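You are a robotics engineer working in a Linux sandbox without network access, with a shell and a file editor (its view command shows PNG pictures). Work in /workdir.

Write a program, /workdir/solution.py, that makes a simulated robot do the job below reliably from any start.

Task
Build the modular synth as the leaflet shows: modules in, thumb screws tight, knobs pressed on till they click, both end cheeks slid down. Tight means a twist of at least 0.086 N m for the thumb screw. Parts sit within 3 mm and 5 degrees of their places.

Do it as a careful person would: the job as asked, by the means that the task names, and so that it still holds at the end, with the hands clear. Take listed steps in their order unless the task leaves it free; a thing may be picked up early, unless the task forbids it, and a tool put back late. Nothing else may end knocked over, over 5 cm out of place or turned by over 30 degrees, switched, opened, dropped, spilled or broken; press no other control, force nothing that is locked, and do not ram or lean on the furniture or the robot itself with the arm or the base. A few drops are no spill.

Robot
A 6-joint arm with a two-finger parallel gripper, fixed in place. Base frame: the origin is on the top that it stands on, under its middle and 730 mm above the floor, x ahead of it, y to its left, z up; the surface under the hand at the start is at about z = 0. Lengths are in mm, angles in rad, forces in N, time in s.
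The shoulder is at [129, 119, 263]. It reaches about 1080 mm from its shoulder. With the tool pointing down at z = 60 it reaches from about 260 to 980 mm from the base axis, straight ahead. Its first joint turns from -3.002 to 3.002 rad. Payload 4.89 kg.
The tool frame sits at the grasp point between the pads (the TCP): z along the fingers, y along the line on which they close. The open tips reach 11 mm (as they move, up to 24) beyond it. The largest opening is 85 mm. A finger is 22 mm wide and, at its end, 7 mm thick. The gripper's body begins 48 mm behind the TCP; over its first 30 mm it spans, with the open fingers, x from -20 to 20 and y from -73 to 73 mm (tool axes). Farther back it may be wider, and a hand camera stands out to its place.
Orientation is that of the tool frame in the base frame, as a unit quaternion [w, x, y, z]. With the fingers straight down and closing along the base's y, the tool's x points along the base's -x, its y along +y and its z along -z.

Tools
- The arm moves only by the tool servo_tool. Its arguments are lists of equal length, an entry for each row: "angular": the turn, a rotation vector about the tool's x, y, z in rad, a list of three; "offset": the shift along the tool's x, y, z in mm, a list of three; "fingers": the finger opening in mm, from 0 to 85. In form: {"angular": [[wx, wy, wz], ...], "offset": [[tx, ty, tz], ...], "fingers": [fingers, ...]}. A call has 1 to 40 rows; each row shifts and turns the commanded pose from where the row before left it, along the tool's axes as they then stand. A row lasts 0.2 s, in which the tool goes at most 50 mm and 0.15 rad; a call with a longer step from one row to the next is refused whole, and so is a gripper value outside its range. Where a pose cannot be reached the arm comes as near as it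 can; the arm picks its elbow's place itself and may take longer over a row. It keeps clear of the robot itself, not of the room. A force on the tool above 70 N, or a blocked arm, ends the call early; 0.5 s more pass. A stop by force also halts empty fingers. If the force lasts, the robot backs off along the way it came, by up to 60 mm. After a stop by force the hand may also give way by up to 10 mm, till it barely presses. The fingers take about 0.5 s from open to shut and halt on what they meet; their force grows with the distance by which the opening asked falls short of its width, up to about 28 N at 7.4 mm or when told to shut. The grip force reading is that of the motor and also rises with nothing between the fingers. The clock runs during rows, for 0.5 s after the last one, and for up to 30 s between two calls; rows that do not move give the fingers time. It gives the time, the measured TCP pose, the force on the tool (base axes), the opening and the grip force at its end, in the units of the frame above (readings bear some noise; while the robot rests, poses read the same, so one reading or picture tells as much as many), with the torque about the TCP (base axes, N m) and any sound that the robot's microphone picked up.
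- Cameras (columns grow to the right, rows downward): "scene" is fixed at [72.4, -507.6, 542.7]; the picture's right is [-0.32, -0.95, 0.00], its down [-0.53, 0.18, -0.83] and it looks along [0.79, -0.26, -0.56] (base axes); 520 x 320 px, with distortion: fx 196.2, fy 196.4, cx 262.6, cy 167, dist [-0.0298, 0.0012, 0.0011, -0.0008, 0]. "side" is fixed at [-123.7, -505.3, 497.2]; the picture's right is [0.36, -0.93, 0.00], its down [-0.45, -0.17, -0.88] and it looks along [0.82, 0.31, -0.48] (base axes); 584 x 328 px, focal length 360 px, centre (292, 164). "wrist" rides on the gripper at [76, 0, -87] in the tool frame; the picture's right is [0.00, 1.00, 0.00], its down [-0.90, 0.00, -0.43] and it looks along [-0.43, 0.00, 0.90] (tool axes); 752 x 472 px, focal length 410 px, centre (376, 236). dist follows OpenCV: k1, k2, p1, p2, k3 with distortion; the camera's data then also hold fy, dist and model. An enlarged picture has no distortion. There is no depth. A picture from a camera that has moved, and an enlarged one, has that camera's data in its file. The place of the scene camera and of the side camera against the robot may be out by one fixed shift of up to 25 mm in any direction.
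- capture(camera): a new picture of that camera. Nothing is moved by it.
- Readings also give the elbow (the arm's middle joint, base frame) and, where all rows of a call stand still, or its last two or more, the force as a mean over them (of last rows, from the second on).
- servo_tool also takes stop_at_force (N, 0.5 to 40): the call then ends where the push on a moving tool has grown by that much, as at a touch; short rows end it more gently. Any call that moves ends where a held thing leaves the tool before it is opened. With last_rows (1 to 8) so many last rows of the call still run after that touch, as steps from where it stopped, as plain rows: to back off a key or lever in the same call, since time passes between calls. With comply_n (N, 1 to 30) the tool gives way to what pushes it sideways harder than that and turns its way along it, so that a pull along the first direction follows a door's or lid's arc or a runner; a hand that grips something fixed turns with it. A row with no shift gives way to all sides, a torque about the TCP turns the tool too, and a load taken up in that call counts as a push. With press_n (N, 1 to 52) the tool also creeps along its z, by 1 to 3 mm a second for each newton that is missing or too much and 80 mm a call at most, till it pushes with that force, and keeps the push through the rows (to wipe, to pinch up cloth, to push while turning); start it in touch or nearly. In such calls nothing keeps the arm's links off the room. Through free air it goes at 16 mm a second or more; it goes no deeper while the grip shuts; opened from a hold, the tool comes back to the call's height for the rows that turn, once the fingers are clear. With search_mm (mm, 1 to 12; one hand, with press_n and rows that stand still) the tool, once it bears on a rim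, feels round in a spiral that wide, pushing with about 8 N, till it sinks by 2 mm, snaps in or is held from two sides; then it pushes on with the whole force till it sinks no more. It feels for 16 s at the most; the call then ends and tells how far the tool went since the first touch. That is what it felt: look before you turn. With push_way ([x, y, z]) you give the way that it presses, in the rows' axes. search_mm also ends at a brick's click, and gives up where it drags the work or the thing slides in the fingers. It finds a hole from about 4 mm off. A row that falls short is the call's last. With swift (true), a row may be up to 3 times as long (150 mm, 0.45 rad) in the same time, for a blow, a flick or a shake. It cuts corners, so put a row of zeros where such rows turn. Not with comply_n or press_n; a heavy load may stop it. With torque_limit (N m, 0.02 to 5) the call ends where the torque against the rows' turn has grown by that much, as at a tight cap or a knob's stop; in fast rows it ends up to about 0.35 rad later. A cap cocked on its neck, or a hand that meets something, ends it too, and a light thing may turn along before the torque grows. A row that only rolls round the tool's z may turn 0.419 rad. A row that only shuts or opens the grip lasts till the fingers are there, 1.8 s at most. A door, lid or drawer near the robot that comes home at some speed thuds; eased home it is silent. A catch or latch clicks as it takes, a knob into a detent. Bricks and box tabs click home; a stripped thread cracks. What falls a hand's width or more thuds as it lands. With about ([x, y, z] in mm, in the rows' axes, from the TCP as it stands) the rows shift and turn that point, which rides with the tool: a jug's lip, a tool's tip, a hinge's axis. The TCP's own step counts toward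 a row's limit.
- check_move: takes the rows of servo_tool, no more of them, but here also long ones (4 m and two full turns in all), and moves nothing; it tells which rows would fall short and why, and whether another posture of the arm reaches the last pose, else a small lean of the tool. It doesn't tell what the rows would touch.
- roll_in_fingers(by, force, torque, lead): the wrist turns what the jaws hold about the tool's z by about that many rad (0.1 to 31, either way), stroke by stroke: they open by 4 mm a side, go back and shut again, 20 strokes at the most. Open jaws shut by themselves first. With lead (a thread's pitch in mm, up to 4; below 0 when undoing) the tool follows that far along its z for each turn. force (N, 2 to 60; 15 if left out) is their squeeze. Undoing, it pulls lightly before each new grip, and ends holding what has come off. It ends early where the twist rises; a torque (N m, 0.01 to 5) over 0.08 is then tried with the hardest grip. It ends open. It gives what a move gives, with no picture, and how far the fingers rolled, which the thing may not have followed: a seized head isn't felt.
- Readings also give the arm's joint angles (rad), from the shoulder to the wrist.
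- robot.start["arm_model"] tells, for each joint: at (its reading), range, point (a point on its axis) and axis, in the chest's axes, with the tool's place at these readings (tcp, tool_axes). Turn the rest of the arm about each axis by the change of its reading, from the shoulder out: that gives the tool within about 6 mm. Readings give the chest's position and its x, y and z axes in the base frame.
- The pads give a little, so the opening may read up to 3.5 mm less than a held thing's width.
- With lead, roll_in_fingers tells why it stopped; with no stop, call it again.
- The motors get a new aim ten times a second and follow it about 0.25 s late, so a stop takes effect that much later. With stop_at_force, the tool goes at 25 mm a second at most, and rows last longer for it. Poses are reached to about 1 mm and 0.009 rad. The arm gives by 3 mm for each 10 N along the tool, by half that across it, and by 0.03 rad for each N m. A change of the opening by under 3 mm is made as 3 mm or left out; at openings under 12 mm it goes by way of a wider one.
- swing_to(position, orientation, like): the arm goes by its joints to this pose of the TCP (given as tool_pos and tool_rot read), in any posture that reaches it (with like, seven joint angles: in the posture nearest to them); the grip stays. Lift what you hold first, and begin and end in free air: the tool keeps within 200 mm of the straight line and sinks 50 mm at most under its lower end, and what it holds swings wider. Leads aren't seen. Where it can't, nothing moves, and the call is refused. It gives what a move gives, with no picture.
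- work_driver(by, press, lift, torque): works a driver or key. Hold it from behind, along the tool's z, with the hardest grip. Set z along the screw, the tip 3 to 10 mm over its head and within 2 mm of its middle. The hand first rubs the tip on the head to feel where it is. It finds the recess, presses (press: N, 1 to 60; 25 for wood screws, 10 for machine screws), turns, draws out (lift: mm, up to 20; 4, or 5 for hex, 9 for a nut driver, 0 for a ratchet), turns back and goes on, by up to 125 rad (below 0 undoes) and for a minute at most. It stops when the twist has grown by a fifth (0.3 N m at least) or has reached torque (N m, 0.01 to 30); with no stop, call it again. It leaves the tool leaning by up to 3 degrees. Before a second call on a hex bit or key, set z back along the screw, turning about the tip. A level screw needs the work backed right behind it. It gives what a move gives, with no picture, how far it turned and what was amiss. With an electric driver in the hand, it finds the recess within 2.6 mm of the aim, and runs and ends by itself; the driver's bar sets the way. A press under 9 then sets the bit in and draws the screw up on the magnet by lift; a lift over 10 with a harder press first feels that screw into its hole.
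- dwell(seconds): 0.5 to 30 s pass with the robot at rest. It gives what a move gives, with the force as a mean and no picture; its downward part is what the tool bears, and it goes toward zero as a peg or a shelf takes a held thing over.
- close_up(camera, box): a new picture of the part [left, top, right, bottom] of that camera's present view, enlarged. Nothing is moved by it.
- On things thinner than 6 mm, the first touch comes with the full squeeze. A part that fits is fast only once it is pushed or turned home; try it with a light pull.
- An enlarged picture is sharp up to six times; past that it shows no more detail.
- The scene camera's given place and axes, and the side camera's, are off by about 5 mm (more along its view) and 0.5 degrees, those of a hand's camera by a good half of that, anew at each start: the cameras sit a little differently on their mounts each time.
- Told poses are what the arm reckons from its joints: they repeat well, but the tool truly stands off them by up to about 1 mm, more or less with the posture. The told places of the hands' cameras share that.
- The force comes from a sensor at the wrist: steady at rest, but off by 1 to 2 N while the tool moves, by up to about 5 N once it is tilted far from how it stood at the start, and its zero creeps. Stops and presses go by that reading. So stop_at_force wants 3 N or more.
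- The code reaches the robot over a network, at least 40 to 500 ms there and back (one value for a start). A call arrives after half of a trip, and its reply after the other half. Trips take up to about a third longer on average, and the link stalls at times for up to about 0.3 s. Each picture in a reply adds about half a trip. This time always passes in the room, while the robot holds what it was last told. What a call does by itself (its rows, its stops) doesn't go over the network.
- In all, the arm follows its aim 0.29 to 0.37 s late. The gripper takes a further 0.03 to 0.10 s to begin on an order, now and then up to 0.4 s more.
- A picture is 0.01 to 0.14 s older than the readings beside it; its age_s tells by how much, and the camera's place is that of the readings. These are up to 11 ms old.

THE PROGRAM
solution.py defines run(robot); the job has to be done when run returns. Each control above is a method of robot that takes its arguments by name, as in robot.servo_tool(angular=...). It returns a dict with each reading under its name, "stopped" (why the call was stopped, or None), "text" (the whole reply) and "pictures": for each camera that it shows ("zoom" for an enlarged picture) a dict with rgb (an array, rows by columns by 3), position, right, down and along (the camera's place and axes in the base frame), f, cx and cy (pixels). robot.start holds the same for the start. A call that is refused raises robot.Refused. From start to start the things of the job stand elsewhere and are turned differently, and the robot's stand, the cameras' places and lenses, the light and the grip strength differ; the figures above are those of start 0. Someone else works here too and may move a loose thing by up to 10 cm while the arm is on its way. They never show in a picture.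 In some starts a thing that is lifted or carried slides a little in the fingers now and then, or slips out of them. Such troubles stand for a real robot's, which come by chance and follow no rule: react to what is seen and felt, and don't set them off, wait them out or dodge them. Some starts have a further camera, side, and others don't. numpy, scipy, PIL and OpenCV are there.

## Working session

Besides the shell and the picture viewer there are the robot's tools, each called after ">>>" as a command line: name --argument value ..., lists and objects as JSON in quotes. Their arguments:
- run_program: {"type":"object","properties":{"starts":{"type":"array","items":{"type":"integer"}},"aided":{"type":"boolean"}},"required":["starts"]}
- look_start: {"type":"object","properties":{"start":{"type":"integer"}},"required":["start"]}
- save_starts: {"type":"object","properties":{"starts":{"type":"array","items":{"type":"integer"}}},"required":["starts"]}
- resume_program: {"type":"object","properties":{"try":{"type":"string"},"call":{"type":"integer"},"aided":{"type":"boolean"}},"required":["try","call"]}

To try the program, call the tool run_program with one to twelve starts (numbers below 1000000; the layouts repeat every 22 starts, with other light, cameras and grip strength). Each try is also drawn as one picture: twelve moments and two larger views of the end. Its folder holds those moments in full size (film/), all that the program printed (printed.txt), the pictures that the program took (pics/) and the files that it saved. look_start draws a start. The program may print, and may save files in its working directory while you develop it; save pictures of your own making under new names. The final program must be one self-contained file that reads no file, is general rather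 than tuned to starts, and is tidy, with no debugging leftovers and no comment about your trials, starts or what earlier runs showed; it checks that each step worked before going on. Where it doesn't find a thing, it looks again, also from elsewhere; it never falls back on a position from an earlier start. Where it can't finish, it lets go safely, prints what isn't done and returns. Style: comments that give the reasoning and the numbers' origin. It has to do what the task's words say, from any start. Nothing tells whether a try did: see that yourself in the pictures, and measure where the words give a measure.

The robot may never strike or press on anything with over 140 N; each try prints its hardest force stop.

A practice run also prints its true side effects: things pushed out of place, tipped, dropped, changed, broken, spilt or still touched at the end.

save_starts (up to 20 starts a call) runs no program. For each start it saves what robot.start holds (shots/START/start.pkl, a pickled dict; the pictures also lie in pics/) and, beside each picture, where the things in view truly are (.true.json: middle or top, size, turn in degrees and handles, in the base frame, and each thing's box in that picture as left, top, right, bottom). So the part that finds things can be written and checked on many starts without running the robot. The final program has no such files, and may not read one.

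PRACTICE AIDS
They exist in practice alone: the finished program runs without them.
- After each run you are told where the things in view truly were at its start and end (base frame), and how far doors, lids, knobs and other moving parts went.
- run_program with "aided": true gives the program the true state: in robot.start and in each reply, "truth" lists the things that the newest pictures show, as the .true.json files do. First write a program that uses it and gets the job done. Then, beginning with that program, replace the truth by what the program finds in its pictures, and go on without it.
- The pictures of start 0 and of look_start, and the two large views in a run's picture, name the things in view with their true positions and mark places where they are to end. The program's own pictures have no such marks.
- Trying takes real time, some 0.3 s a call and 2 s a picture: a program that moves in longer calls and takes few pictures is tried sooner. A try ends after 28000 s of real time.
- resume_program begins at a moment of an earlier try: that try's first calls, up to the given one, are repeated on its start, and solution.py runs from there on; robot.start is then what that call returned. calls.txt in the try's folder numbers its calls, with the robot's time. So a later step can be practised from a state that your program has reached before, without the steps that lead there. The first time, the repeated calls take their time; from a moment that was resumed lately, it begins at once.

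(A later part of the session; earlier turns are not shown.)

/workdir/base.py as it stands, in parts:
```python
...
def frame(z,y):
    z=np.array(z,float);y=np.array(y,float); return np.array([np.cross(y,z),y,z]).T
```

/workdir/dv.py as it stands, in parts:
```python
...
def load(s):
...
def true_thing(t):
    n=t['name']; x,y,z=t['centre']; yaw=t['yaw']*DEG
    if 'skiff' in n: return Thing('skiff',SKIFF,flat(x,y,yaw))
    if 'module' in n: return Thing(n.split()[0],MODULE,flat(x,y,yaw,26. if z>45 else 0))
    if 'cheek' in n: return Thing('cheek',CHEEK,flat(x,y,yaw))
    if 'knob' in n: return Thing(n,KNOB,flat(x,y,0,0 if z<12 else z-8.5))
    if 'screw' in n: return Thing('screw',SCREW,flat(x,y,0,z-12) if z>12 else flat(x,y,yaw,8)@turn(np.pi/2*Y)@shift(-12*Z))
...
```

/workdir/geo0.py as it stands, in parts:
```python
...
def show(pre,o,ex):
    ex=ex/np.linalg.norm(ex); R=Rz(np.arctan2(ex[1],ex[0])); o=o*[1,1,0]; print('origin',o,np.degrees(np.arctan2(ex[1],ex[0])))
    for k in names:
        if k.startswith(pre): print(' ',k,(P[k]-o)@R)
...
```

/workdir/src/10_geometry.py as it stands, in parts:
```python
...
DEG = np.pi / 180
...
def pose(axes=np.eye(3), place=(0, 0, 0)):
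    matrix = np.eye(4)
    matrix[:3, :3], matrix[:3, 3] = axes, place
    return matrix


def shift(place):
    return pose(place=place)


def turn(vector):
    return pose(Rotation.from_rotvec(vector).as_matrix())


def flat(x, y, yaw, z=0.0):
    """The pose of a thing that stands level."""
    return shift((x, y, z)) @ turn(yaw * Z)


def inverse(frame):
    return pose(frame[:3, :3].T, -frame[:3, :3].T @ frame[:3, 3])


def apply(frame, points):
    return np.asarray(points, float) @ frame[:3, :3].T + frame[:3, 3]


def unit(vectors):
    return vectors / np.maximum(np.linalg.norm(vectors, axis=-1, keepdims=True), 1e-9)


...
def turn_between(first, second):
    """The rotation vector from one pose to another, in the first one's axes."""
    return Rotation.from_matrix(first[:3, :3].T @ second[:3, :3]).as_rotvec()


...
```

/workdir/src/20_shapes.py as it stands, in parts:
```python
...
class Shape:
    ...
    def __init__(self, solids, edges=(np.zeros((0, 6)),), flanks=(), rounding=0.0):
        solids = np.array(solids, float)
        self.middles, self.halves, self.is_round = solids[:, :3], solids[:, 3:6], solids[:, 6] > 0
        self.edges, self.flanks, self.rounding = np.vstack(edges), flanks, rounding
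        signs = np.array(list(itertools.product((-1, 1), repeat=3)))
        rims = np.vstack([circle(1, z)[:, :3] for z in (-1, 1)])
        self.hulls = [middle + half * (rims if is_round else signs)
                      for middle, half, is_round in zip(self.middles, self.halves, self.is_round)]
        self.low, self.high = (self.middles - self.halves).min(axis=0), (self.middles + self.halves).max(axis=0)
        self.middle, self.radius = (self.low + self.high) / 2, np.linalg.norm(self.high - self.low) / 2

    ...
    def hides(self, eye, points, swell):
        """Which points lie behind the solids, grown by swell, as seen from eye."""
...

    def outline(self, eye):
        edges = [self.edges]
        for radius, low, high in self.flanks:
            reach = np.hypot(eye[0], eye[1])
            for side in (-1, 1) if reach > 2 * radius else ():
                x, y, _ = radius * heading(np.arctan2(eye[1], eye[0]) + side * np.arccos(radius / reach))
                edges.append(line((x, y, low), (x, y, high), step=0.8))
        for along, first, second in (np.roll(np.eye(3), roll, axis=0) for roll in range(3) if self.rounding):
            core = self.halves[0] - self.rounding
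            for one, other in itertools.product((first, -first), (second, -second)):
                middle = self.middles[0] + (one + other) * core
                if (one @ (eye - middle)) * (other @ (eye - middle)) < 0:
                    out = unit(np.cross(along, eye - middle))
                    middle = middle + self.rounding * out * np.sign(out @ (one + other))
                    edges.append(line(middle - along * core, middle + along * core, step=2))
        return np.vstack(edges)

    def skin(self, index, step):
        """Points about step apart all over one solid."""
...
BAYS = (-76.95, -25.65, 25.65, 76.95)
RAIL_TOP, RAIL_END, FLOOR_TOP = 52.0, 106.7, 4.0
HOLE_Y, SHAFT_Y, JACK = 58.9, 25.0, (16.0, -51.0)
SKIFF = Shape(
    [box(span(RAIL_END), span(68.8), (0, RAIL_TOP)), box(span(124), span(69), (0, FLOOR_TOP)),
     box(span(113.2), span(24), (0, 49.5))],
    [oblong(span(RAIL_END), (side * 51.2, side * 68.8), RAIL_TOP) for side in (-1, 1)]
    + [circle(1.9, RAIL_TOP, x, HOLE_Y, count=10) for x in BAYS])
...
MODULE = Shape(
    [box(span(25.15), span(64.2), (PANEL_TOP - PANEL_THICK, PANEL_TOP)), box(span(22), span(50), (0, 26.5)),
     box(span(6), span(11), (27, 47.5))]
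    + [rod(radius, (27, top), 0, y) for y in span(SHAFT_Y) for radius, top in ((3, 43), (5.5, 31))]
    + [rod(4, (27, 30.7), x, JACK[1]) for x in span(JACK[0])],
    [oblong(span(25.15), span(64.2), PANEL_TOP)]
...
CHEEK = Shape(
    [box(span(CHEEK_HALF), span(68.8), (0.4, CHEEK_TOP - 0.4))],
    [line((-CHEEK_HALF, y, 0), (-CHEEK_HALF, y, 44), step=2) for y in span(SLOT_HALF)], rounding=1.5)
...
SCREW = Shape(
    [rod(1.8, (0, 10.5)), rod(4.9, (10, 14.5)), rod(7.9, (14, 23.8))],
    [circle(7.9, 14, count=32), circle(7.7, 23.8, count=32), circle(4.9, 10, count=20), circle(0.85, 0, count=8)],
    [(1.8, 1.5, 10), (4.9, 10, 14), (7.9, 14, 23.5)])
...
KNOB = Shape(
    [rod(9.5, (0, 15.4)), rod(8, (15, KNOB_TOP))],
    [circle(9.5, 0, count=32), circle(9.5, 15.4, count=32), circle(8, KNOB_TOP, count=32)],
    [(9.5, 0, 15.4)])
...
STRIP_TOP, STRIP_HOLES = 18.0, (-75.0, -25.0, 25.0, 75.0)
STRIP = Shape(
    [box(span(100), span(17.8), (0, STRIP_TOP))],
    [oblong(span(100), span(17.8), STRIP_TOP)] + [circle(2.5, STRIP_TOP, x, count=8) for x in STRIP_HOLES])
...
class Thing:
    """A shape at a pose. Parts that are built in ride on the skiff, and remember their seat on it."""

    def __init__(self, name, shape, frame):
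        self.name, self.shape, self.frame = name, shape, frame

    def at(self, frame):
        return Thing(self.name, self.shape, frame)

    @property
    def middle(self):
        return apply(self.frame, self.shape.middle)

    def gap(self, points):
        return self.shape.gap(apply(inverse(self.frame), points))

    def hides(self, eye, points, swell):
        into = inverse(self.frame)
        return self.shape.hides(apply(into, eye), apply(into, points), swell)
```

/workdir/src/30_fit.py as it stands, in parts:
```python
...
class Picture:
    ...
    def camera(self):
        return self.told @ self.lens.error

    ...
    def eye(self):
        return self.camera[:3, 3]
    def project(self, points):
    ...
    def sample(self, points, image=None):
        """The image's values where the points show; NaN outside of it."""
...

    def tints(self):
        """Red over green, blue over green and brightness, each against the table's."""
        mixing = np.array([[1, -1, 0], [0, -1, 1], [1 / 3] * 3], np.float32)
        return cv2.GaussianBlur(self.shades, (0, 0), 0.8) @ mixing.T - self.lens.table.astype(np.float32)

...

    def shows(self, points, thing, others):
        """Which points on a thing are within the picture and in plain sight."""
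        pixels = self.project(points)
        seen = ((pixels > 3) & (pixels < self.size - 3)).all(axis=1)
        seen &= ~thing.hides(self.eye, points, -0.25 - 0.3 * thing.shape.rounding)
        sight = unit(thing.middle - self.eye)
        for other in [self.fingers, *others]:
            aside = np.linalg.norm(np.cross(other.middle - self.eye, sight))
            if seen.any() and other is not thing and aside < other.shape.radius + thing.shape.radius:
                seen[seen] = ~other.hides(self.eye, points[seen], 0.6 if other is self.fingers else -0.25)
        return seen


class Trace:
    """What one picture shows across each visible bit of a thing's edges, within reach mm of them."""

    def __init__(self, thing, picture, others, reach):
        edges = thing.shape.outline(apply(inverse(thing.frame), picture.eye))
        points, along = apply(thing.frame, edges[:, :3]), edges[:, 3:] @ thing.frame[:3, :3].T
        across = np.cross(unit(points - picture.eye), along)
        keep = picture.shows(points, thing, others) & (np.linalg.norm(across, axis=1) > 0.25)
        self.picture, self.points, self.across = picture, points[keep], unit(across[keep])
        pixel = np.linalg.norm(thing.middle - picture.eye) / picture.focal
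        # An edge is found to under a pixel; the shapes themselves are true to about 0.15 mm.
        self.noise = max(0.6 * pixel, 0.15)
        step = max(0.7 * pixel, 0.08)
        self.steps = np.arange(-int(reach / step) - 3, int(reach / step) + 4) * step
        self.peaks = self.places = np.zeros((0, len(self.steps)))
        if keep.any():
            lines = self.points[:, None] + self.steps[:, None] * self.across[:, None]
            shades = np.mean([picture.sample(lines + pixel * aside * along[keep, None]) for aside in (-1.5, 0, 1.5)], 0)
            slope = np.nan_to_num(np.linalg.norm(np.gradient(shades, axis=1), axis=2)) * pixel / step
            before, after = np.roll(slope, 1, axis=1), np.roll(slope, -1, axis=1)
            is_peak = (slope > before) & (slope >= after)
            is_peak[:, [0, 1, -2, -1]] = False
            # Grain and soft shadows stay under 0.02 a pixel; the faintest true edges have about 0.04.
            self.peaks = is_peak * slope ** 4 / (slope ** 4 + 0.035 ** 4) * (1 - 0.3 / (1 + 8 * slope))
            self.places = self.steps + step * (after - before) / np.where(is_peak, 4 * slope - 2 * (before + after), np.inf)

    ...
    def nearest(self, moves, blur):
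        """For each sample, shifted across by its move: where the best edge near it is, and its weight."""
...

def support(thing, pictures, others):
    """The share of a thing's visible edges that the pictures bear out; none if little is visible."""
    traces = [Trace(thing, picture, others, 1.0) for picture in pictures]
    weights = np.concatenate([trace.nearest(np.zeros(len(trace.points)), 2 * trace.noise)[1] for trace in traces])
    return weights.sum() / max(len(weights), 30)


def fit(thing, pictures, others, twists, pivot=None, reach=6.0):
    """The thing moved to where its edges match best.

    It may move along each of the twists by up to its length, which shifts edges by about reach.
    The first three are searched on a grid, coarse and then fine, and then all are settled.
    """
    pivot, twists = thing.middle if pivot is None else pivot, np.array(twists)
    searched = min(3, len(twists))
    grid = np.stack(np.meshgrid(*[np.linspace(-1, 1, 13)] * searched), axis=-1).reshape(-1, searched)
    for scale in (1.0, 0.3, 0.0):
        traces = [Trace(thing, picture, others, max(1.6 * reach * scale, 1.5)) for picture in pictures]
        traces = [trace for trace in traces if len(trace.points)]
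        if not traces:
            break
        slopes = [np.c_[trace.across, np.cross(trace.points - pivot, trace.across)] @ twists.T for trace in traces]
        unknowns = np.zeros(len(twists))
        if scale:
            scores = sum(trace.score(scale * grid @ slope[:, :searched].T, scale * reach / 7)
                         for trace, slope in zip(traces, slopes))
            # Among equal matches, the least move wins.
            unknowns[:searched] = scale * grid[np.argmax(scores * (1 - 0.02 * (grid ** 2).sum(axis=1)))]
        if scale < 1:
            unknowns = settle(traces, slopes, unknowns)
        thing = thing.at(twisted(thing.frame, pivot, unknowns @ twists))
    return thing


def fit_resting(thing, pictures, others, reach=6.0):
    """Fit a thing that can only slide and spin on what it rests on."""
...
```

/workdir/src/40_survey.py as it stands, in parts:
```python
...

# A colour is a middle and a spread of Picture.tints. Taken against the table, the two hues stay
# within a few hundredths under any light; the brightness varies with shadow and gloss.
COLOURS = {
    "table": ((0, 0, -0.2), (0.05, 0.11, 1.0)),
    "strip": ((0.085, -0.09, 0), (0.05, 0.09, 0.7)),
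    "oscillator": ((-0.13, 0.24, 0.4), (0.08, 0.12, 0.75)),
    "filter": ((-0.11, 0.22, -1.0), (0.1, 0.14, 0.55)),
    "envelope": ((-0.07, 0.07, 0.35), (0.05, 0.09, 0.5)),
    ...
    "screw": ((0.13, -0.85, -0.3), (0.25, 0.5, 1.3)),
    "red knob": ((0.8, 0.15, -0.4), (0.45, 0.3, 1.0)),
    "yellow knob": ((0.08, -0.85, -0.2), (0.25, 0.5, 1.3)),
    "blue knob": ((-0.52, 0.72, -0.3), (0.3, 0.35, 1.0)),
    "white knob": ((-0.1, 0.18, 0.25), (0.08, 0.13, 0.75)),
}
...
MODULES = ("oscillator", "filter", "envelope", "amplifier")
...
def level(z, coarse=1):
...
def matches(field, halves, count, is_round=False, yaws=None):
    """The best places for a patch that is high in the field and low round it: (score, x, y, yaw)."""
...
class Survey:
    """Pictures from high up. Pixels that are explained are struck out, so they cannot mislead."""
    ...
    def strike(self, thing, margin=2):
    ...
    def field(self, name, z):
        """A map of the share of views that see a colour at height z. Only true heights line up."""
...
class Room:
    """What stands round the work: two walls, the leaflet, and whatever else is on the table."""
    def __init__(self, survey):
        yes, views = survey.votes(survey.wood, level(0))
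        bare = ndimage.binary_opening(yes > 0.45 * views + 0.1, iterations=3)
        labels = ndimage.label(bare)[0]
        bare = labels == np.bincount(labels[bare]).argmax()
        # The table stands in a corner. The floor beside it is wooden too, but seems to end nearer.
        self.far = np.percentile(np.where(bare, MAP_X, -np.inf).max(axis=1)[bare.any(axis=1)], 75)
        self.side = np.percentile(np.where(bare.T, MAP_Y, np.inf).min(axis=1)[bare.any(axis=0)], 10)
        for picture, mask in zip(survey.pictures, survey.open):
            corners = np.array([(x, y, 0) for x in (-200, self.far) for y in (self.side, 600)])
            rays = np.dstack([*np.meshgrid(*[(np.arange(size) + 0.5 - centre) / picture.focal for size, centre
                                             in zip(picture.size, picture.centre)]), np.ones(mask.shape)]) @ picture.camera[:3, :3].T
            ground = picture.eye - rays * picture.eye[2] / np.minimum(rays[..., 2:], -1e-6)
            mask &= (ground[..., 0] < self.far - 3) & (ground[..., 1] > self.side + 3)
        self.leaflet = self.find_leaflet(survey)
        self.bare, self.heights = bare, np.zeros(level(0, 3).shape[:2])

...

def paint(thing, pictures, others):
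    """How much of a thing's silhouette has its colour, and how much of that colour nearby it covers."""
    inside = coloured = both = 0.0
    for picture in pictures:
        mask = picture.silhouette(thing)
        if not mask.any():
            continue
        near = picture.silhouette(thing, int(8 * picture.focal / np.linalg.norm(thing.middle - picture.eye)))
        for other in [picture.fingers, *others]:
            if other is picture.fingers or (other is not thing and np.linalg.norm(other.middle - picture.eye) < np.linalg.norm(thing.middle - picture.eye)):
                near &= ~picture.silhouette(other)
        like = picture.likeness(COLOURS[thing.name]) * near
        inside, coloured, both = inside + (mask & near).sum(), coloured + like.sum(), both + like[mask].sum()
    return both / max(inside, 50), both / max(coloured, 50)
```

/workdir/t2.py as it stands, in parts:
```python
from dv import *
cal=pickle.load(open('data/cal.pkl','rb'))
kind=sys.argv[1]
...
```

View /workdir/v/a.png

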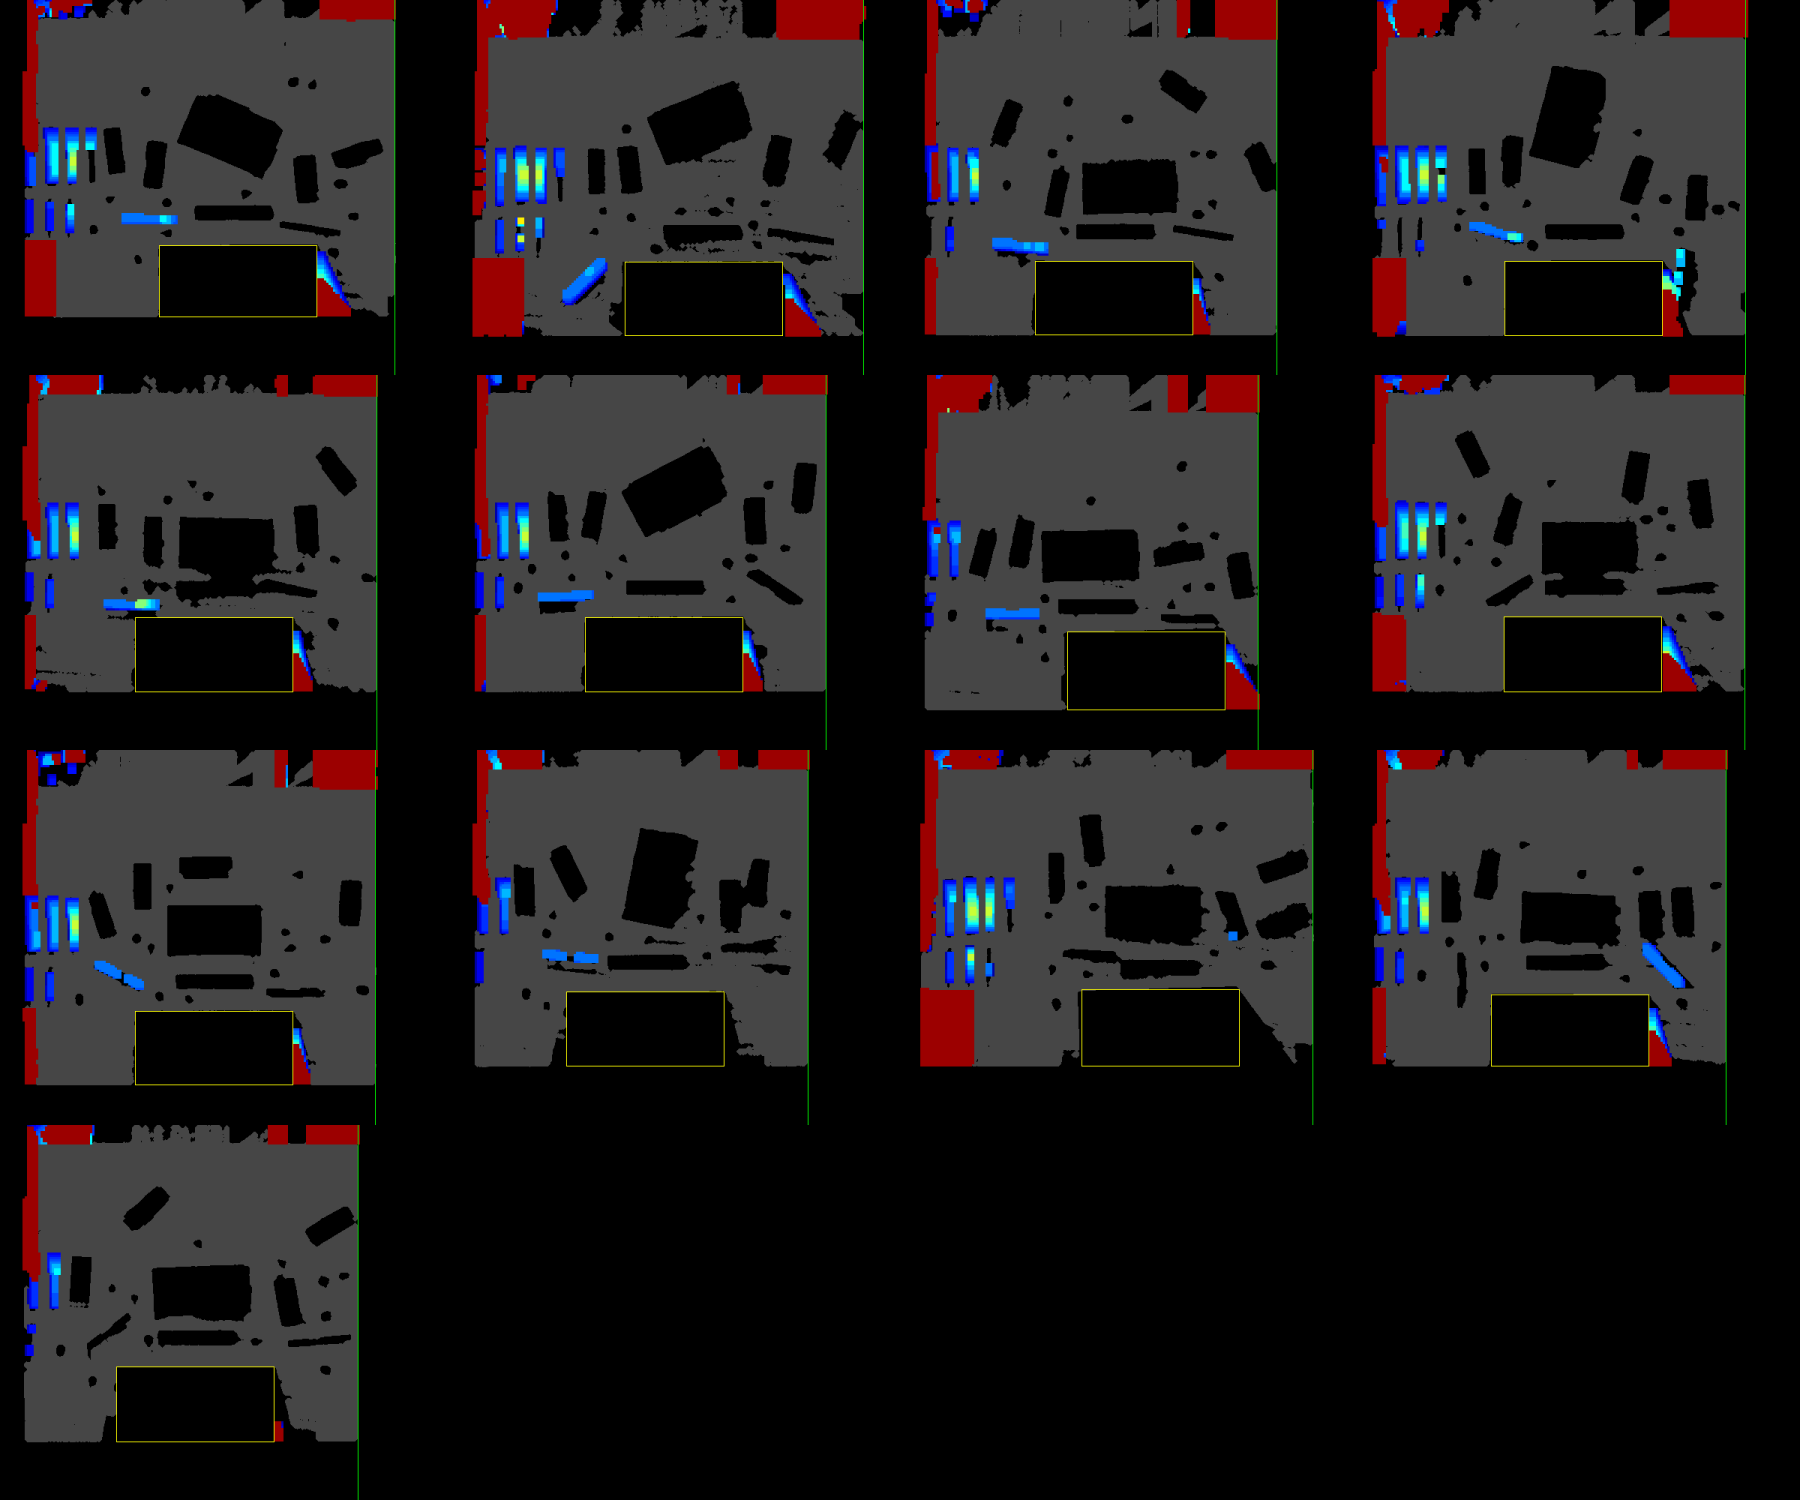

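```bash
cd /workdir && python - <<'E'
s=open('src/30_fit.py').read()
i=s.index("    def tints(self)"); j=s.index("    def shows(self")
s=s[:i]+'''    @functools.cached_property
    def tints(self):
        """Red over green, blue over green, and brightness."""
        mixing = np.array([[1, -1, 0], [0, -1, 1], [1 / 3] * 3], np.float32)
        return cv2.GaussianBlur(self.shades, (0, 0), 0.8) @ mixing.T

    def likeness(self, colour, points=None):
        """From 1 where a pixel, or a point, has the colour to 0 where it is well beyond its spread."""
        tints = self.tints if points is None else self.sample(points, self.tints)
        middle, spread = np.float32(self.lens.table + colour[0]), np.float32(colour[1])
        return 1 / (1 + (((tints - middle) / spread) ** 2).sum(axis=-1) ** 3)

    def silhouette(self, thing, margin):
        """A mask of the pixels that a thing covers, grown by margin pixels."""
        mask = np.zeros(self.size[::-1], np.uint8)
        for index, half in enumerate(thing.shape.halves):
            points = apply(thing.frame, thing.shape.skin(index, min(half.max() / 2, 20)))
            points = points[(points - self.eye) @ self.camera[:3, 2] > 20]
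            if len(points):
                cv2.fillConvexPoly(mask, cv2.convexHull(np.int32(self.project(points))), 1)
        return cv2.dilate(mask, np.ones((2 * margin + 1,) * 2, np.uint8)) > 0

'''+s[j:]
i=s.index("    def shows(self"); j=s.index("class Trace")
s=s[:i]+'''    def shows(self, points, thing, others):
        """Which points on or near a thing are within the picture and not behind anything else."""
        pixels = self.project(points)
        seen = ((pixels > 3) & (pixels < self.size - 3)).all(axis=1)
        seen[seen] = ~self.fingers.hides(self.eye, points[seen], 0.6)
        seen[seen] = in_sight(self.eye, points[seen], thing, others)
        return seen


def in_sight(eye, points, thing, others):
    seen, sight = np.ones(len(points), bool), unit(thing.middle - eye)
    for other in others:
        offset = other.middle - eye
        if offset @ offset - (offset @ sight) ** 2 < (other.shape.radius + thing.shape.radius) ** 2:
            seen[seen] = ~other.hides(eye, points[seen], -0.25)
    return seen


'''+s[j:]
s=s.replace('''        keep = picture.shows(points, thing, others) & (np.linalg.norm(across, axis=1) > 0.25)
''','''        keep = picture.shows(points, thing, others) & (np.linalg.norm(across, axis=1) > 0.25)
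''').replace('''        edges = thing.shape.outline(apply(inverse(thing.frame), picture.eye))
        points, along = apply(thing.frame, edges[:, :3]), edges[:, 3:] @ thing.frame[:3, :3].T
''','''        points, along = thing.outline(picture.eye)
''')
i=s.index("def support("); j=s.index("def fit(")
s=s[:i]+'''def borne_out(thing, pictures, others):
    """For each visible bit of a thing's edges, from 0 to 1: how clearly a picture shows it there."""
    traces = [Trace(thing, picture, others, 1.0) for picture in pictures]
    return np.concatenate([trace.nearest(np.zeros(len(trace.points)), 2 * trace.noise)[1] for trace in traces])


def support(thing, pictures, others):
    """About 0.6 to 0.9 where a thing is, under 0.3 where it is not or where little of it is visible."""
    weights = borne_out(thing, pictures, others)
    return weights.sum() / max(len(weights), 30)


'''+s[j:]
open('src/30_fit.py','w').write(s)
s=open('src/20_shapes.py').read()
i=s.index("        signs = np.array"); j=s.index("        self.low, self.high")
s=s[:i]+s[j:]
s=s.replace('''    def outline(self, eye):
        edges''','''    def outline(self, eye):
        """The edge samples that the shape itself does not hide from eye."""
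        edges''').replace('''step=2))
        return np.vstack(edges)''','''step=2))
        edges = np.vstack(edges)
        return edges[~self.hides(eye, edges[:, :3], -0.25 - 0.3 * self.rounding)]''')
s+='''
    def outline(self, eye):
        edges = self.shape.outline(apply(inverse(self.frame), eye))
        return apply(self.frame, edges[:, :3]), edges[:, 3:] @ self.frame[:3, :3].T
'''
s=s.replace('''    """A shape at a pose. Parts that are built in ride on the skiff, and remember their seat on it."""''','''    """A named shape at a pose."""''')
open('src/20_shapes.py','w').write(s)

s=open('src/40_survey.py').read()
s=s.replace('"table": ((0, 0, -0.2), (0.05, 0.11, 1.0))','"table": ((0.005, 0, -0.25), (0.06, 0.115, 1.1))')
s=s.replace("# A colour is a middle and a spread of Picture.tints. Taken against the table,","# A colour is a middle and a spread of Picture.tints. Taken against the table's,")
s=s.replace("            corners = np.array([(x, y, 0) for x in (-200, self.far) for y in (self.side, 600)])\n","")
i=s.index("def paint(")
s=s[:i]+'''def paint(thing, pictures, others):
    """How well a thing's silhouette agrees with the patch of its colour, from 0 to 1."""
    area = coloured = both = 0.0
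    steps = np.linspace(-1, 1, 26) * (thing.shape.radius + 4)
    for picture in pictures:
        sight = unit(thing.middle - picture.eye)
        across = unit(np.cross(sight, picture.camera[:3, 1]))
        points = (thing.middle + steps[:, None, None] * across + steps[:, None] * np.cross(sight, across)).reshape(-1, 3)
        points = points[picture.shows(points, thing, others)]
        if len(points):
            behind = points + 2 * (points - picture.eye)
            inside = thing.hides(picture.eye, behind, 0)
            like = picture.likeness(COLOURS[thing.name], points) * thing.hides(picture.eye, behind, 6)
            area, coloured, both = area + inside.sum(), coloured + like.sum(), both + like[inside].sum()
    return both ** 2 / max(area * coloured, 100)


def merit(thing, pictures, others):
    return support(thing, pictures, others) * paint(thing, pictures, others)


def turned_round(thing):
    return thing.at(thing.frame @ turn(np.pi * Z))


def lead_over(thing, rival, pictures, others):
    """By how many edge samples a pose beats a rival one. Chance bears out about 0.3 of any edge."""
    return (borne_out(thing, pictures, others) - 0.3).sum() - (borne_out(rival, pictures, others) - 0.3).sum()


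def find_skiff(survey):
    """The skiff is the largest patch of anything but wood. Which end is which is left open."""
    found = []
    for _, x, y, yaw in matches(survey.field(None, 40) ** 3, (112, 69), 4):
        skiff = fit_resting(Thing("skiff", SKIFF, flat(x, y, yaw)), survey.pictures, [], reach=18)
        found.append((support(skiff, survey.pictures, []), skiff))
    return max(found, key=lambda pair: pair[0])


def hole_depth(skiff, pictures):
    """How much darker than the rail the holes show. The pins on the other rail are about as bright."""
    depths = []
    for picture, x in itertools.product(pictures, BAYS):
        shades = picture.sample(apply(skiff.frame, [(x + aside, HOLE_Y, RAIL_TOP) for aside in (0, -7, 7)]))
        depths.append(shades[1:].mean() - shades[0].mean())
    return np.nanmedian(depths)


LYING = turn(np.pi / 2 * Y)


def small_poses(name, x, y, strip):
    """The ways in which a knob or a screw can rest with its bulk at x, y."""
    if name != "screw":
        return [Thing(name, KNOB, flat(x, y, 0))]
    frames = [flat(x, y, yaw, 8) @ LYING @ shift(-18 * Z) for yaw in np.arange(0, 360, 20) * DEG]
    if strip is not None:
        holes = [strip.frame @ shift((along, 0, STRIP_TOP - 10)) for along in STRIP_HOLES]
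        frames += [hole for hole in holes if np.hypot(hole[0, 3] - x, hole[1, 3] - y) < 20]
    return [Thing(name, SCREW, frame) for frame in frames]


def best_of(guesses, pictures, others, reach, tries=3):
    """Fit the guesses whose colour agrees best, and return the best one with its merit."""
    guesses = sorted(guesses, key=lambda guess: -paint(guess, pictures, others))[:tries]
    fitted = [fit_resting(guess, pictures, others, reach) for guess in guesses]
    return max(((merit(thing, pictures, others), thing) for thing in fitted), key=lambda pair: pair[0])
E
cat > t3.py <<'E'
from dv import *
cal=pickle.load(open('data/cal.pkl','rb')); ims=[]
for s in map(int,sys.argv[1:]):
    lens,log,seen=load(s); P=[l['P'] for l in log[:8]]; T=[true_thing(t) for t in seen]
    g=level(0,5)[40:85,25:85]; lens.table=np.nanmedian(np.vstack([p.sample(g,p.tints).reshape(-1,3) for p in P]),0)
    t0=time.time(); S=Survey(P); R=Room(S); m,sk=find_skiff(S)
    def rep(m,th):
        tt=[t for t in T if t.shape is th.shape]+[Thing('',SKIFF,flat(0,0,0))]; t=min(tt,key=lambda t:np.linalg.norm(t.middle-th.middle)); d=np.linalg.norm(t.middle-th.middle)
        a=np.linalg.norm(turn_between(t.frame,th.frame))/DEG if not th.shape.flanks else np.arccos(np.clip(t.frame[:3,2]@th.frame[:3,2],-1,1))/DEG
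        print(f'{th.name[:3]} {m:.2f}'+(f'/{d:.0f}'+(f'/{a:.0f}d' if a>4 else '') if d<25 else '?'),end=' ')
    print(s,end=': '); h=hole_depth(sk,P)-hole_depth(turned_round(sk),P); sk=sk if h>0 else turned_round(sk); rep(m,sk); print(f'h{abs(h):.2f}',end=' ')
    lens.error=cal[s][0]; S=Survey(P); R=Room(S); sk=fit_resting(sk,P,[]); S.strike(sk); O=[R.leaflet,sk]
    for n,sh,z,hv in [(n,MODULE,28,(25,64)) for n in MODULES]+[('cheek',CHEEK,35,(8,69))]*2+[('strip',STRIP,18,(100,18))]:
        m,th=best_of([Thing(n,sh,flat(*c[1:])) for c in matches(S.field(n,z)**2,hv,2)],P,O,12)
        l=lead_over(th,turned_round(th),P,O); th=th if l>0 else turned_round(th); rep(m,th); print(f'({abs(l):.0f})',end=' ')
        if n!='strip': S.strike(th,3)
        O.append(th)
    strip=O[-1]; print(); print('   ',end='')
    for ns,k in ((('screw','yellow knob'),7),(('red knob',),3),(('blue knob',),3),(('white knob',),4)):
        for sc,x,y,_ in matches(S.field(ns[0],9),(8,8),k,True):
            if sc>.2: rep(*max([best_of(small_poses(n,x,y,strip),P,O,4) for n in ns],key=lambda p:p[0]))
    print(round(time.time()-t0,1))
E
python - <<'E'
s=open('/workdir/src/40_survey.py').read()
print('def paint' in s, 'def best_of' in s)
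E
```

```text
True False  File "<stdin>", line 90
    s=s[:i]+'''def paint(thing, pictures, others):
            ^
SyntaxError: unterminated triple-quoted string literal (detected at line 156)
```

```bash
cd /workdir && cat > p.py <<'E'
s=open('src/30_fit.py').read()
i=s.index("    def tints(self)"); j=s.index("class Trace")
s=s[:i]+'''    @functools.cached_property
    def tints(self):
        """Red over green, blue over green, and brightness."""
        mixing = np.array([[1, -1, 0], [0, -1, 1], [1 / 3] * 3], np.float32)
        return cv2.GaussianBlur(self.shades, (0, 0), 0.8) @ mixing.T

    def likeness(self, colour, points=None):
        """From 1 where a pixel, or a point, has the colour to 0 where it is well beyond its spread."""
        tints = self.tints if points is None else self.sample(points, self.tints)
        middle, spread = np.float32(self.lens.table + colour[0]), np.float32(colour[1])
        return 1 / (1 + (((tints - middle) / spread) ** 2).sum(axis=-1) ** 3)

    def silhouette(self, thing, margin):
        """A mask of the pixels that a thing covers, grown by margin pixels."""
        mask = np.zeros(self.size[::-1], np.uint8)
        for index, half in enumerate(thing.shape.halves):
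            points = apply(thing.frame, thing.shape.skin(index, min(half.max() / 2, 20)))
            points = points[(points - self.eye) @ self.camera[:3, 2] > 20]
            if len(points):
                cv2.fillConvexPoly(mask, cv2.convexHull(np.int32(self.project(points))), 1)
        return cv2.dilate(mask, np.ones((2 * margin + 1,) * 2, np.uint8)) > 0

    def shows(self, points, thing, others):
        """Which points on or near a thing are within the picture and not behind anything else."""
        pixels = self.project(points)
        seen = ((pixels > 3) & (pixels < self.size - 3)).all(axis=1)
        seen[seen] = ~self.fingers.hides(self.eye, points[seen], 0.6)
        seen[seen] = in_sight(self.eye, points[seen], thing, others)
        return seen


def in_sight(eye, points, thing, others):
    seen, sight = np.ones(len(points), bool), unit(thing.middle - eye)
    for other in others:
        offset = other.middle - eye
        if offset @ offset - (offset @ sight) ** 2 < (other.shape.radius + thing.shape.radius) ** 2:
            seen[seen] = ~other.hides(eye, points[seen], -0.25)
    return seen


'''+s[j:]
s=s.replace('''        edges = thing.shape.outline(apply(inverse(thing.frame), picture.eye))
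        points, along = apply(thing.frame, edges[:, :3]), edges[:, 3:] @ thing.frame[:3, :3].T
''','''        points, along = thing.outline(picture.eye)
''')
i=s.index("def support("); j=s.index("def fit(")
s=s[:i]+'''def borne_out(thing, pictures, others):
    """For each visible bit of a thing's edges, from 0 to 1: how clearly a picture shows it there."""
    traces = [Trace(thing, picture, others, 1.0) for picture in pictures]
    return np.concatenate([trace.nearest(np.zeros(len(trace.points)), 2 * trace.noise)[1] for trace in traces])


def support(thing, pictures, others):
    """About 0.6 to 0.9 where a thing is, under 0.3 where it is not or where little of it is visible."""
    weights = borne_out(thing, pictures, others)
    return weights.sum() / max(len(weights), 30)


'''+s[j:]
open('src/30_fit.py','w').write(s)
s=open('src/20_shapes.py').read()
i=s.index("        signs = np.array"); j=s.index("        self.low, self.high")
s=s[:i]+s[j:]
s=s.replace('''    def outline(self, eye):
        edges''','''    def outline(self, eye):
        """The edge samples that the shape itself does not hide from eye."""
        edges''').replace('''step=2))
        return np.vstack(edges)''','''step=2))
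        edges = np.vstack(edges)
        return edges[~self.hides(eye, edges[:, :3], -0.25 - 0.3 * self.rounding)]''')
s+='''
    def outline(self, eye):
        edges = self.shape.outline(apply(inverse(self.frame), eye))
        return apply(self.frame, edges[:, :3]), edges[:, 3:] @ self.frame[:3, :3].T
'''
s=s.replace('''    """A shape at a pose. Parts that are built in ride on the skiff, and remember their seat on it."""''','''    """A named shape at a pose."""''')
open('src/20_shapes.py','w').write(s)
s=open('src/40_survey.py').read()
s=s.replace('"table": ((0, 0, -0.2), (0.05, 0.11, 1.0))','"table": ((0.005, 0, -0.25), (0.06, 0.115, 1.1))')
s=s.replace("Taken against the table,","Taken against the table's,")
s=s.replace("            corners = np.array([(x, y, 0) for x in (-200, self.far) for y in (self.side, 600)])\n","")
open('src/40_survey.py','w').write(s[:s.index("def paint(")])
E
python p.py; cat >> src/40_survey.py <<'E'
def paint(thing, pictures, others):
    """How well a thing's silhouette agrees with the patch of its colour, from 0 to 1."""
    area = coloured = both = 0.0
    steps = np.linspace(-1, 1, 26) * (thing.shape.radius + 4)
    for picture in pictures:
        sight = unit(thing.middle - picture.eye)
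        across = unit(np.cross(sight, picture.camera[:3, 1]))
        points = (thing.middle + steps[:, None, None] * across + steps[:, None] * np.cross(sight, across)).reshape(-1, 3)
        points = points[picture.shows(points, thing, others)]
        if len(points):
            behind = points + 2 * (points - picture.eye)
            inside = thing.hides(picture.eye, behind, 0)
            like = picture.likeness(COLOURS[thing.name], points) * thing.hides(picture.eye, behind, 6)
            area, coloured, both = area + inside.sum(), coloured + like.sum(), both + like[inside].sum()
    return both ** 2 / max(area * coloured, 100)


def merit(thing, pictures, others):
    return support(thing, pictures, others) * paint(thing, pictures, others)


def turned_round(thing):
    return thing.at(thing.frame @ turn(np.pi * Z))


def lead_over(thing, rival, pictures, others):
    """By how many edge samples a pose beats a rival one. Chance bears out about 0.3 of any edge."""
    return (borne_out(thing, pictures, others) - 0.3).sum() - (borne_out(rival, pictures, others) - 0.3).sum()


def find_skiff(survey):
    """The skiff is the largest patch of anything but wood. Which end is which is left open."""
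    found = []
    for _, x, y, yaw in matches(survey.field(None, 40) ** 3, (112, 69), 4):
        skiff = fit_resting(Thing("skiff", SKIFF, flat(x, y, yaw)), survey.pictures, [], reach=18)
        found.append((support(skiff, survey.pictures, []), skiff))
    return max(found, key=lambda pair: pair[0])


def hole_depth(skiff, pictures):
    """How much darker than the rail the holes show. The pins on the other rail are about as bright."""
    depths = []
    for picture, x in itertools.product(pictures, BAYS):
        shades = picture.sample(apply(skiff.frame, [(x + aside, HOLE_Y, RAIL_TOP) for aside in (0, -7, 7)]))
        depths.append(shades[1:].mean() - shades[0].mean())
    return np.nanmedian(depths)


LYING = turn(np.pi / 2 * Y)


def small_poses(name, x, y, strip):
    """The ways in which a knob or a screw can rest with its bulk at x, y."""
    if name != "screw":
        return [Thing(name, KNOB, flat(x, y, 0))]
    frames = [flat(x, y, yaw, 8) @ LYING @ shift(-18 * Z) for yaw in np.arange(0, 360, 20) * DEG]
    if strip is not None:
        holes = [strip.frame @ shift((along, 0, STRIP_TOP - 10)) for along in STRIP_HOLES]
        frames += [hole for hole in holes if np.hypot(hole[0, 3] - x, hole[1, 3] - y) < 20]
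    return [Thing(name, SCREW, frame) for frame in frames]


def best_of(guesses, pictures, others, reach, tries=3):
    """Fit the guesses whose colour agrees best, and return the best one with its merit."""
    guesses = sorted(guesses, key=lambda guess: -paint(guess, pictures, others))[:tries]
    fitted = [fit_resting(guess, pictures, others, reach) for guess in guesses]
    return max(((merit(thing, pictures, others), thing) for thing in fitted), key=lambda pair: pair[0])
E
python t3.py 0 1 2 3 4 5 6 > v/l1.txt 2>&1 & python t3.py 7 8 9 10 11 12 > v/l2.txt 2>&1; wait; cat v/l1.txt v/l2.txt
```

```text
0: ski 0.66/6 h0.34 osc 0.62/1 (43) fil 0.43/1 (43) env 0.61/1 (70) amp 0.40/1 (68) che 0.57/1 (17) che 0.52/1 (6) str 0.70? (0) 
   scr 0.47/1 yel 0.57/2 scr 0.49/1 scr 0.37/10/129d yel 0.50/1 scr 0.48/1 red 0.58/1 red 0.54/1 blu 0.50/1 blu 0.45/0 whi 0.53? whi 0.59/0 whi 0.26? whi 0.23? 15.6
1: ski 0.81/3 h0.90 osc 0.54/1 (55) fil 0.38/1 (52) env 0.53/1 (47) amp 0.50/2 (34) che 0.63/2/180d (11) che 0.57/2/180d (15) str 0.64? (0) 
   scr 0.55/1 scr 0.52/2 yel 0.55/2 scr 0.48/2 yel 0.59/2 scr 0.49/1 red 0.57/1 red 0.54/2 red 0.30? blu 0.53? blu 0.55/2 whi 0.54? whi 0.56? whi 0.26? whi 0.26? 14.8
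2: ski 0.65/1 h0.24 osc 0.60/1 (58) fil 0.44/1 (79) env 0.58/1 (46) amp 0.52/2 (50) che 0.53/1 (24) che 0.45/0 (66) str 0.66? (0) 
   scr 0.59/1 scr 0.60/1 scr 0.56/0 yel 0.63/2 scr 0.63/0 yel 0.59/1 red 0.64/2 red 0.58/1 blu 0.58/1 blu 0.60/2 whi 0.56? whi 0.60? whi 0.30? whi 0.22? 15.3
3: ski 0.53/4/180d h0.08 osc 0.59/1 (61) fil 0.39/1 (51) env 0.54/1 (63) amp 0.41/1 (56) che 0.55/1/180d (5) che 0.44/1 (24) str 0.67? (0) 
   yel 0.57/1 scr 0.49/1 scr 0.48/1 scr 0.46/1 scr 0.46/2 yel 0.54/1 red 0.55/2 red 0.57/2 red 0.10? blu 0.56/2 blu 0.50? whi 0.51? whi 0.56? whi 0.25? whi 0.32? 14.2
4: ski 0.85/4 h1.28 osc 0.57/1 (36) fil 0.43/1 (54) env 0.58/1 (38) amp 0.49/2 (62) che 0.55/2 (37) che 0.57/1 (66) str 0.65? (0) 
   scr 0.52/2 scr 0.58/2 scr 0.62/2 yel 0.61/1 yel 0.65/1 red 0.62/2 red 0.66/1 blu 0.56/2 blu 0.64/3 blu 0.12? whi 0.61? whi 0.64/2 whi 0.24? whi 0.28? 15.6
5: ski 0.71/2 h0.25 osc 0.64/1 (53) fil 0.46/1 (63) env 0.57/1 (52) amp 0.48/1 (60) che 0.65/0 (40) che 0.52/1 (49) str 0.72? (0) 
   scr 0.58/1 scr 0.56/0 scr 0.55/1 yel 0.62/1 yel 0.59/1 scr 0.48/1 red 0.64/1 red 0.63/1 blu 0.53/0 blu 0.56/0 whi 0.57? whi 0.66? whi 0.34? whi 0.22? 15.5
6: ski 0.65/2 h0.11 osc 0.66/1 (53) fil 0.49/1 (50) env 0.63/1 (23) amp 0.57/1 (100) che 0.51/2 (53) che 0.50/2 (58) str 0.65? (0) 
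   yel 0.63/1 scr 0.53/1 scr 0.58/1 scr 0.53/1 scr 0.54/2 yel 0.62/1 red 0.60/1 red 0.62/1 blu 0.57? blu 0.61/2 whi 0.60? whi 0.59? whi 0.21? whi 0.23? 12.1
7: ski 0.59/4 h0.22 osc 0.64/1 (62) fil 0.46/1 (35) env 0.55/1 (24) amp 0.55/0 (50) che 0.61/1 (30) che 0.59/1/180d (11) str 0.71? (0) 
   yel 0.61/1 scr 0.53/1 scr 0.54/1 scr 0.55/1 scr 0.58/0 yel 0.60/0 red 0.60/0 red 0.58/1 blu 0.56/1 blu 0.54/1 whi 0.56? whi 0.66/0 whi 0.22? whi 0.26? 15.5
8: ski 0.77/2 h0.86 osc 0.63/1 (54) fil 0.44/2 (79) env 0.56/1 (40) amp 0.58/1 (87) che 0.52/1 (59) che 0.53/1 (45) str 0.70? (0) 
   scr 0.61/1 scr 0.59/2 scr 0.50/1 scr 0.52/1 yel 0.61/1 yel 0.63/1 red 0.64/1 red 0.64/1 blu 0.56/1 blu 0.64/1 whi 0.64/1 whi 0.55/0 whi 0.21? whi 0.27? 15.6
9: ski 0.47/3/180d h0.02 osc 0.61/1 (59) fil 0.42/1 (59) env 0.59/1 (37) amp 0.44/1 (53) che 0.57/1 (31) che 0.55/1 (45) str 0.60? (0) 
   scr 0.48/2 scr 0.50/1 scr 0.52/1 yel 0.59/1 yel 0.58/1 scr 0.58/1 red 0.60/1 red 0.55/2 blu 0.50? blu 0.54/1 whi 0.51? whi 0.59? whi 0.23? whi 0.21? 15.7
10: ski 0.81/5 h0.94 osc 0.56/1 (84) fil 0.49/2 (45) env 0.54/0 (55) amp 0.50/2 (77) che 0.62/1 (42) che 0.51/1 (89) str 0.57? (0) 
   scr 0.61/1 scr 0.59/2 scr 0.60/1 yel 0.63/1 yel 0.62/1 scr 0.61/1 red 0.64/2 red 0.61/1 red 0.35? blu 0.57? blu 0.57/1 whi 0.59? whi 0.61? whi 0.23? whi 0.20? 14.2
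11: ski 0.67/5 h0.39 osc 0.57/1 (71) fil 0.43/0 (63) env 0.51/1 (39) amp 0.43/1 (75) che 0.57/0 (34) che 0.56/1 (19) str 0.62? (0) 
   yel 0.55/0 yel 0.56/1 scr 0.45/1 scr 0.42/1 scr 0.46/0 scr 0.48/1 red 0.57/1 red 0.57/1 blu 0.47/0 blu 0.49/1 whi 0.56? whi 0.54? whi 0.22? whi 0.23? 15.6
12: ski 0.70/3 h0.42 osc 0.60/1 (65) fil 0.54/1 (53) env 0.64/1 (33) amp 0.49/1 (81) che 0.64/1 (23) che 0.58/1 (60) str 0.67? (0) 
   scr 0.55/1 yel 0.63/1 scr 0.51/1 scr 0.56/0 scr 0.53/0 yel 0.64/1 red 0.62/1 red 0.65/1 blu 0.56/1 blu 0.50/0 whi 0.57? whi 0.59/1 whi 0.22? whi 0.22? 15.2
```

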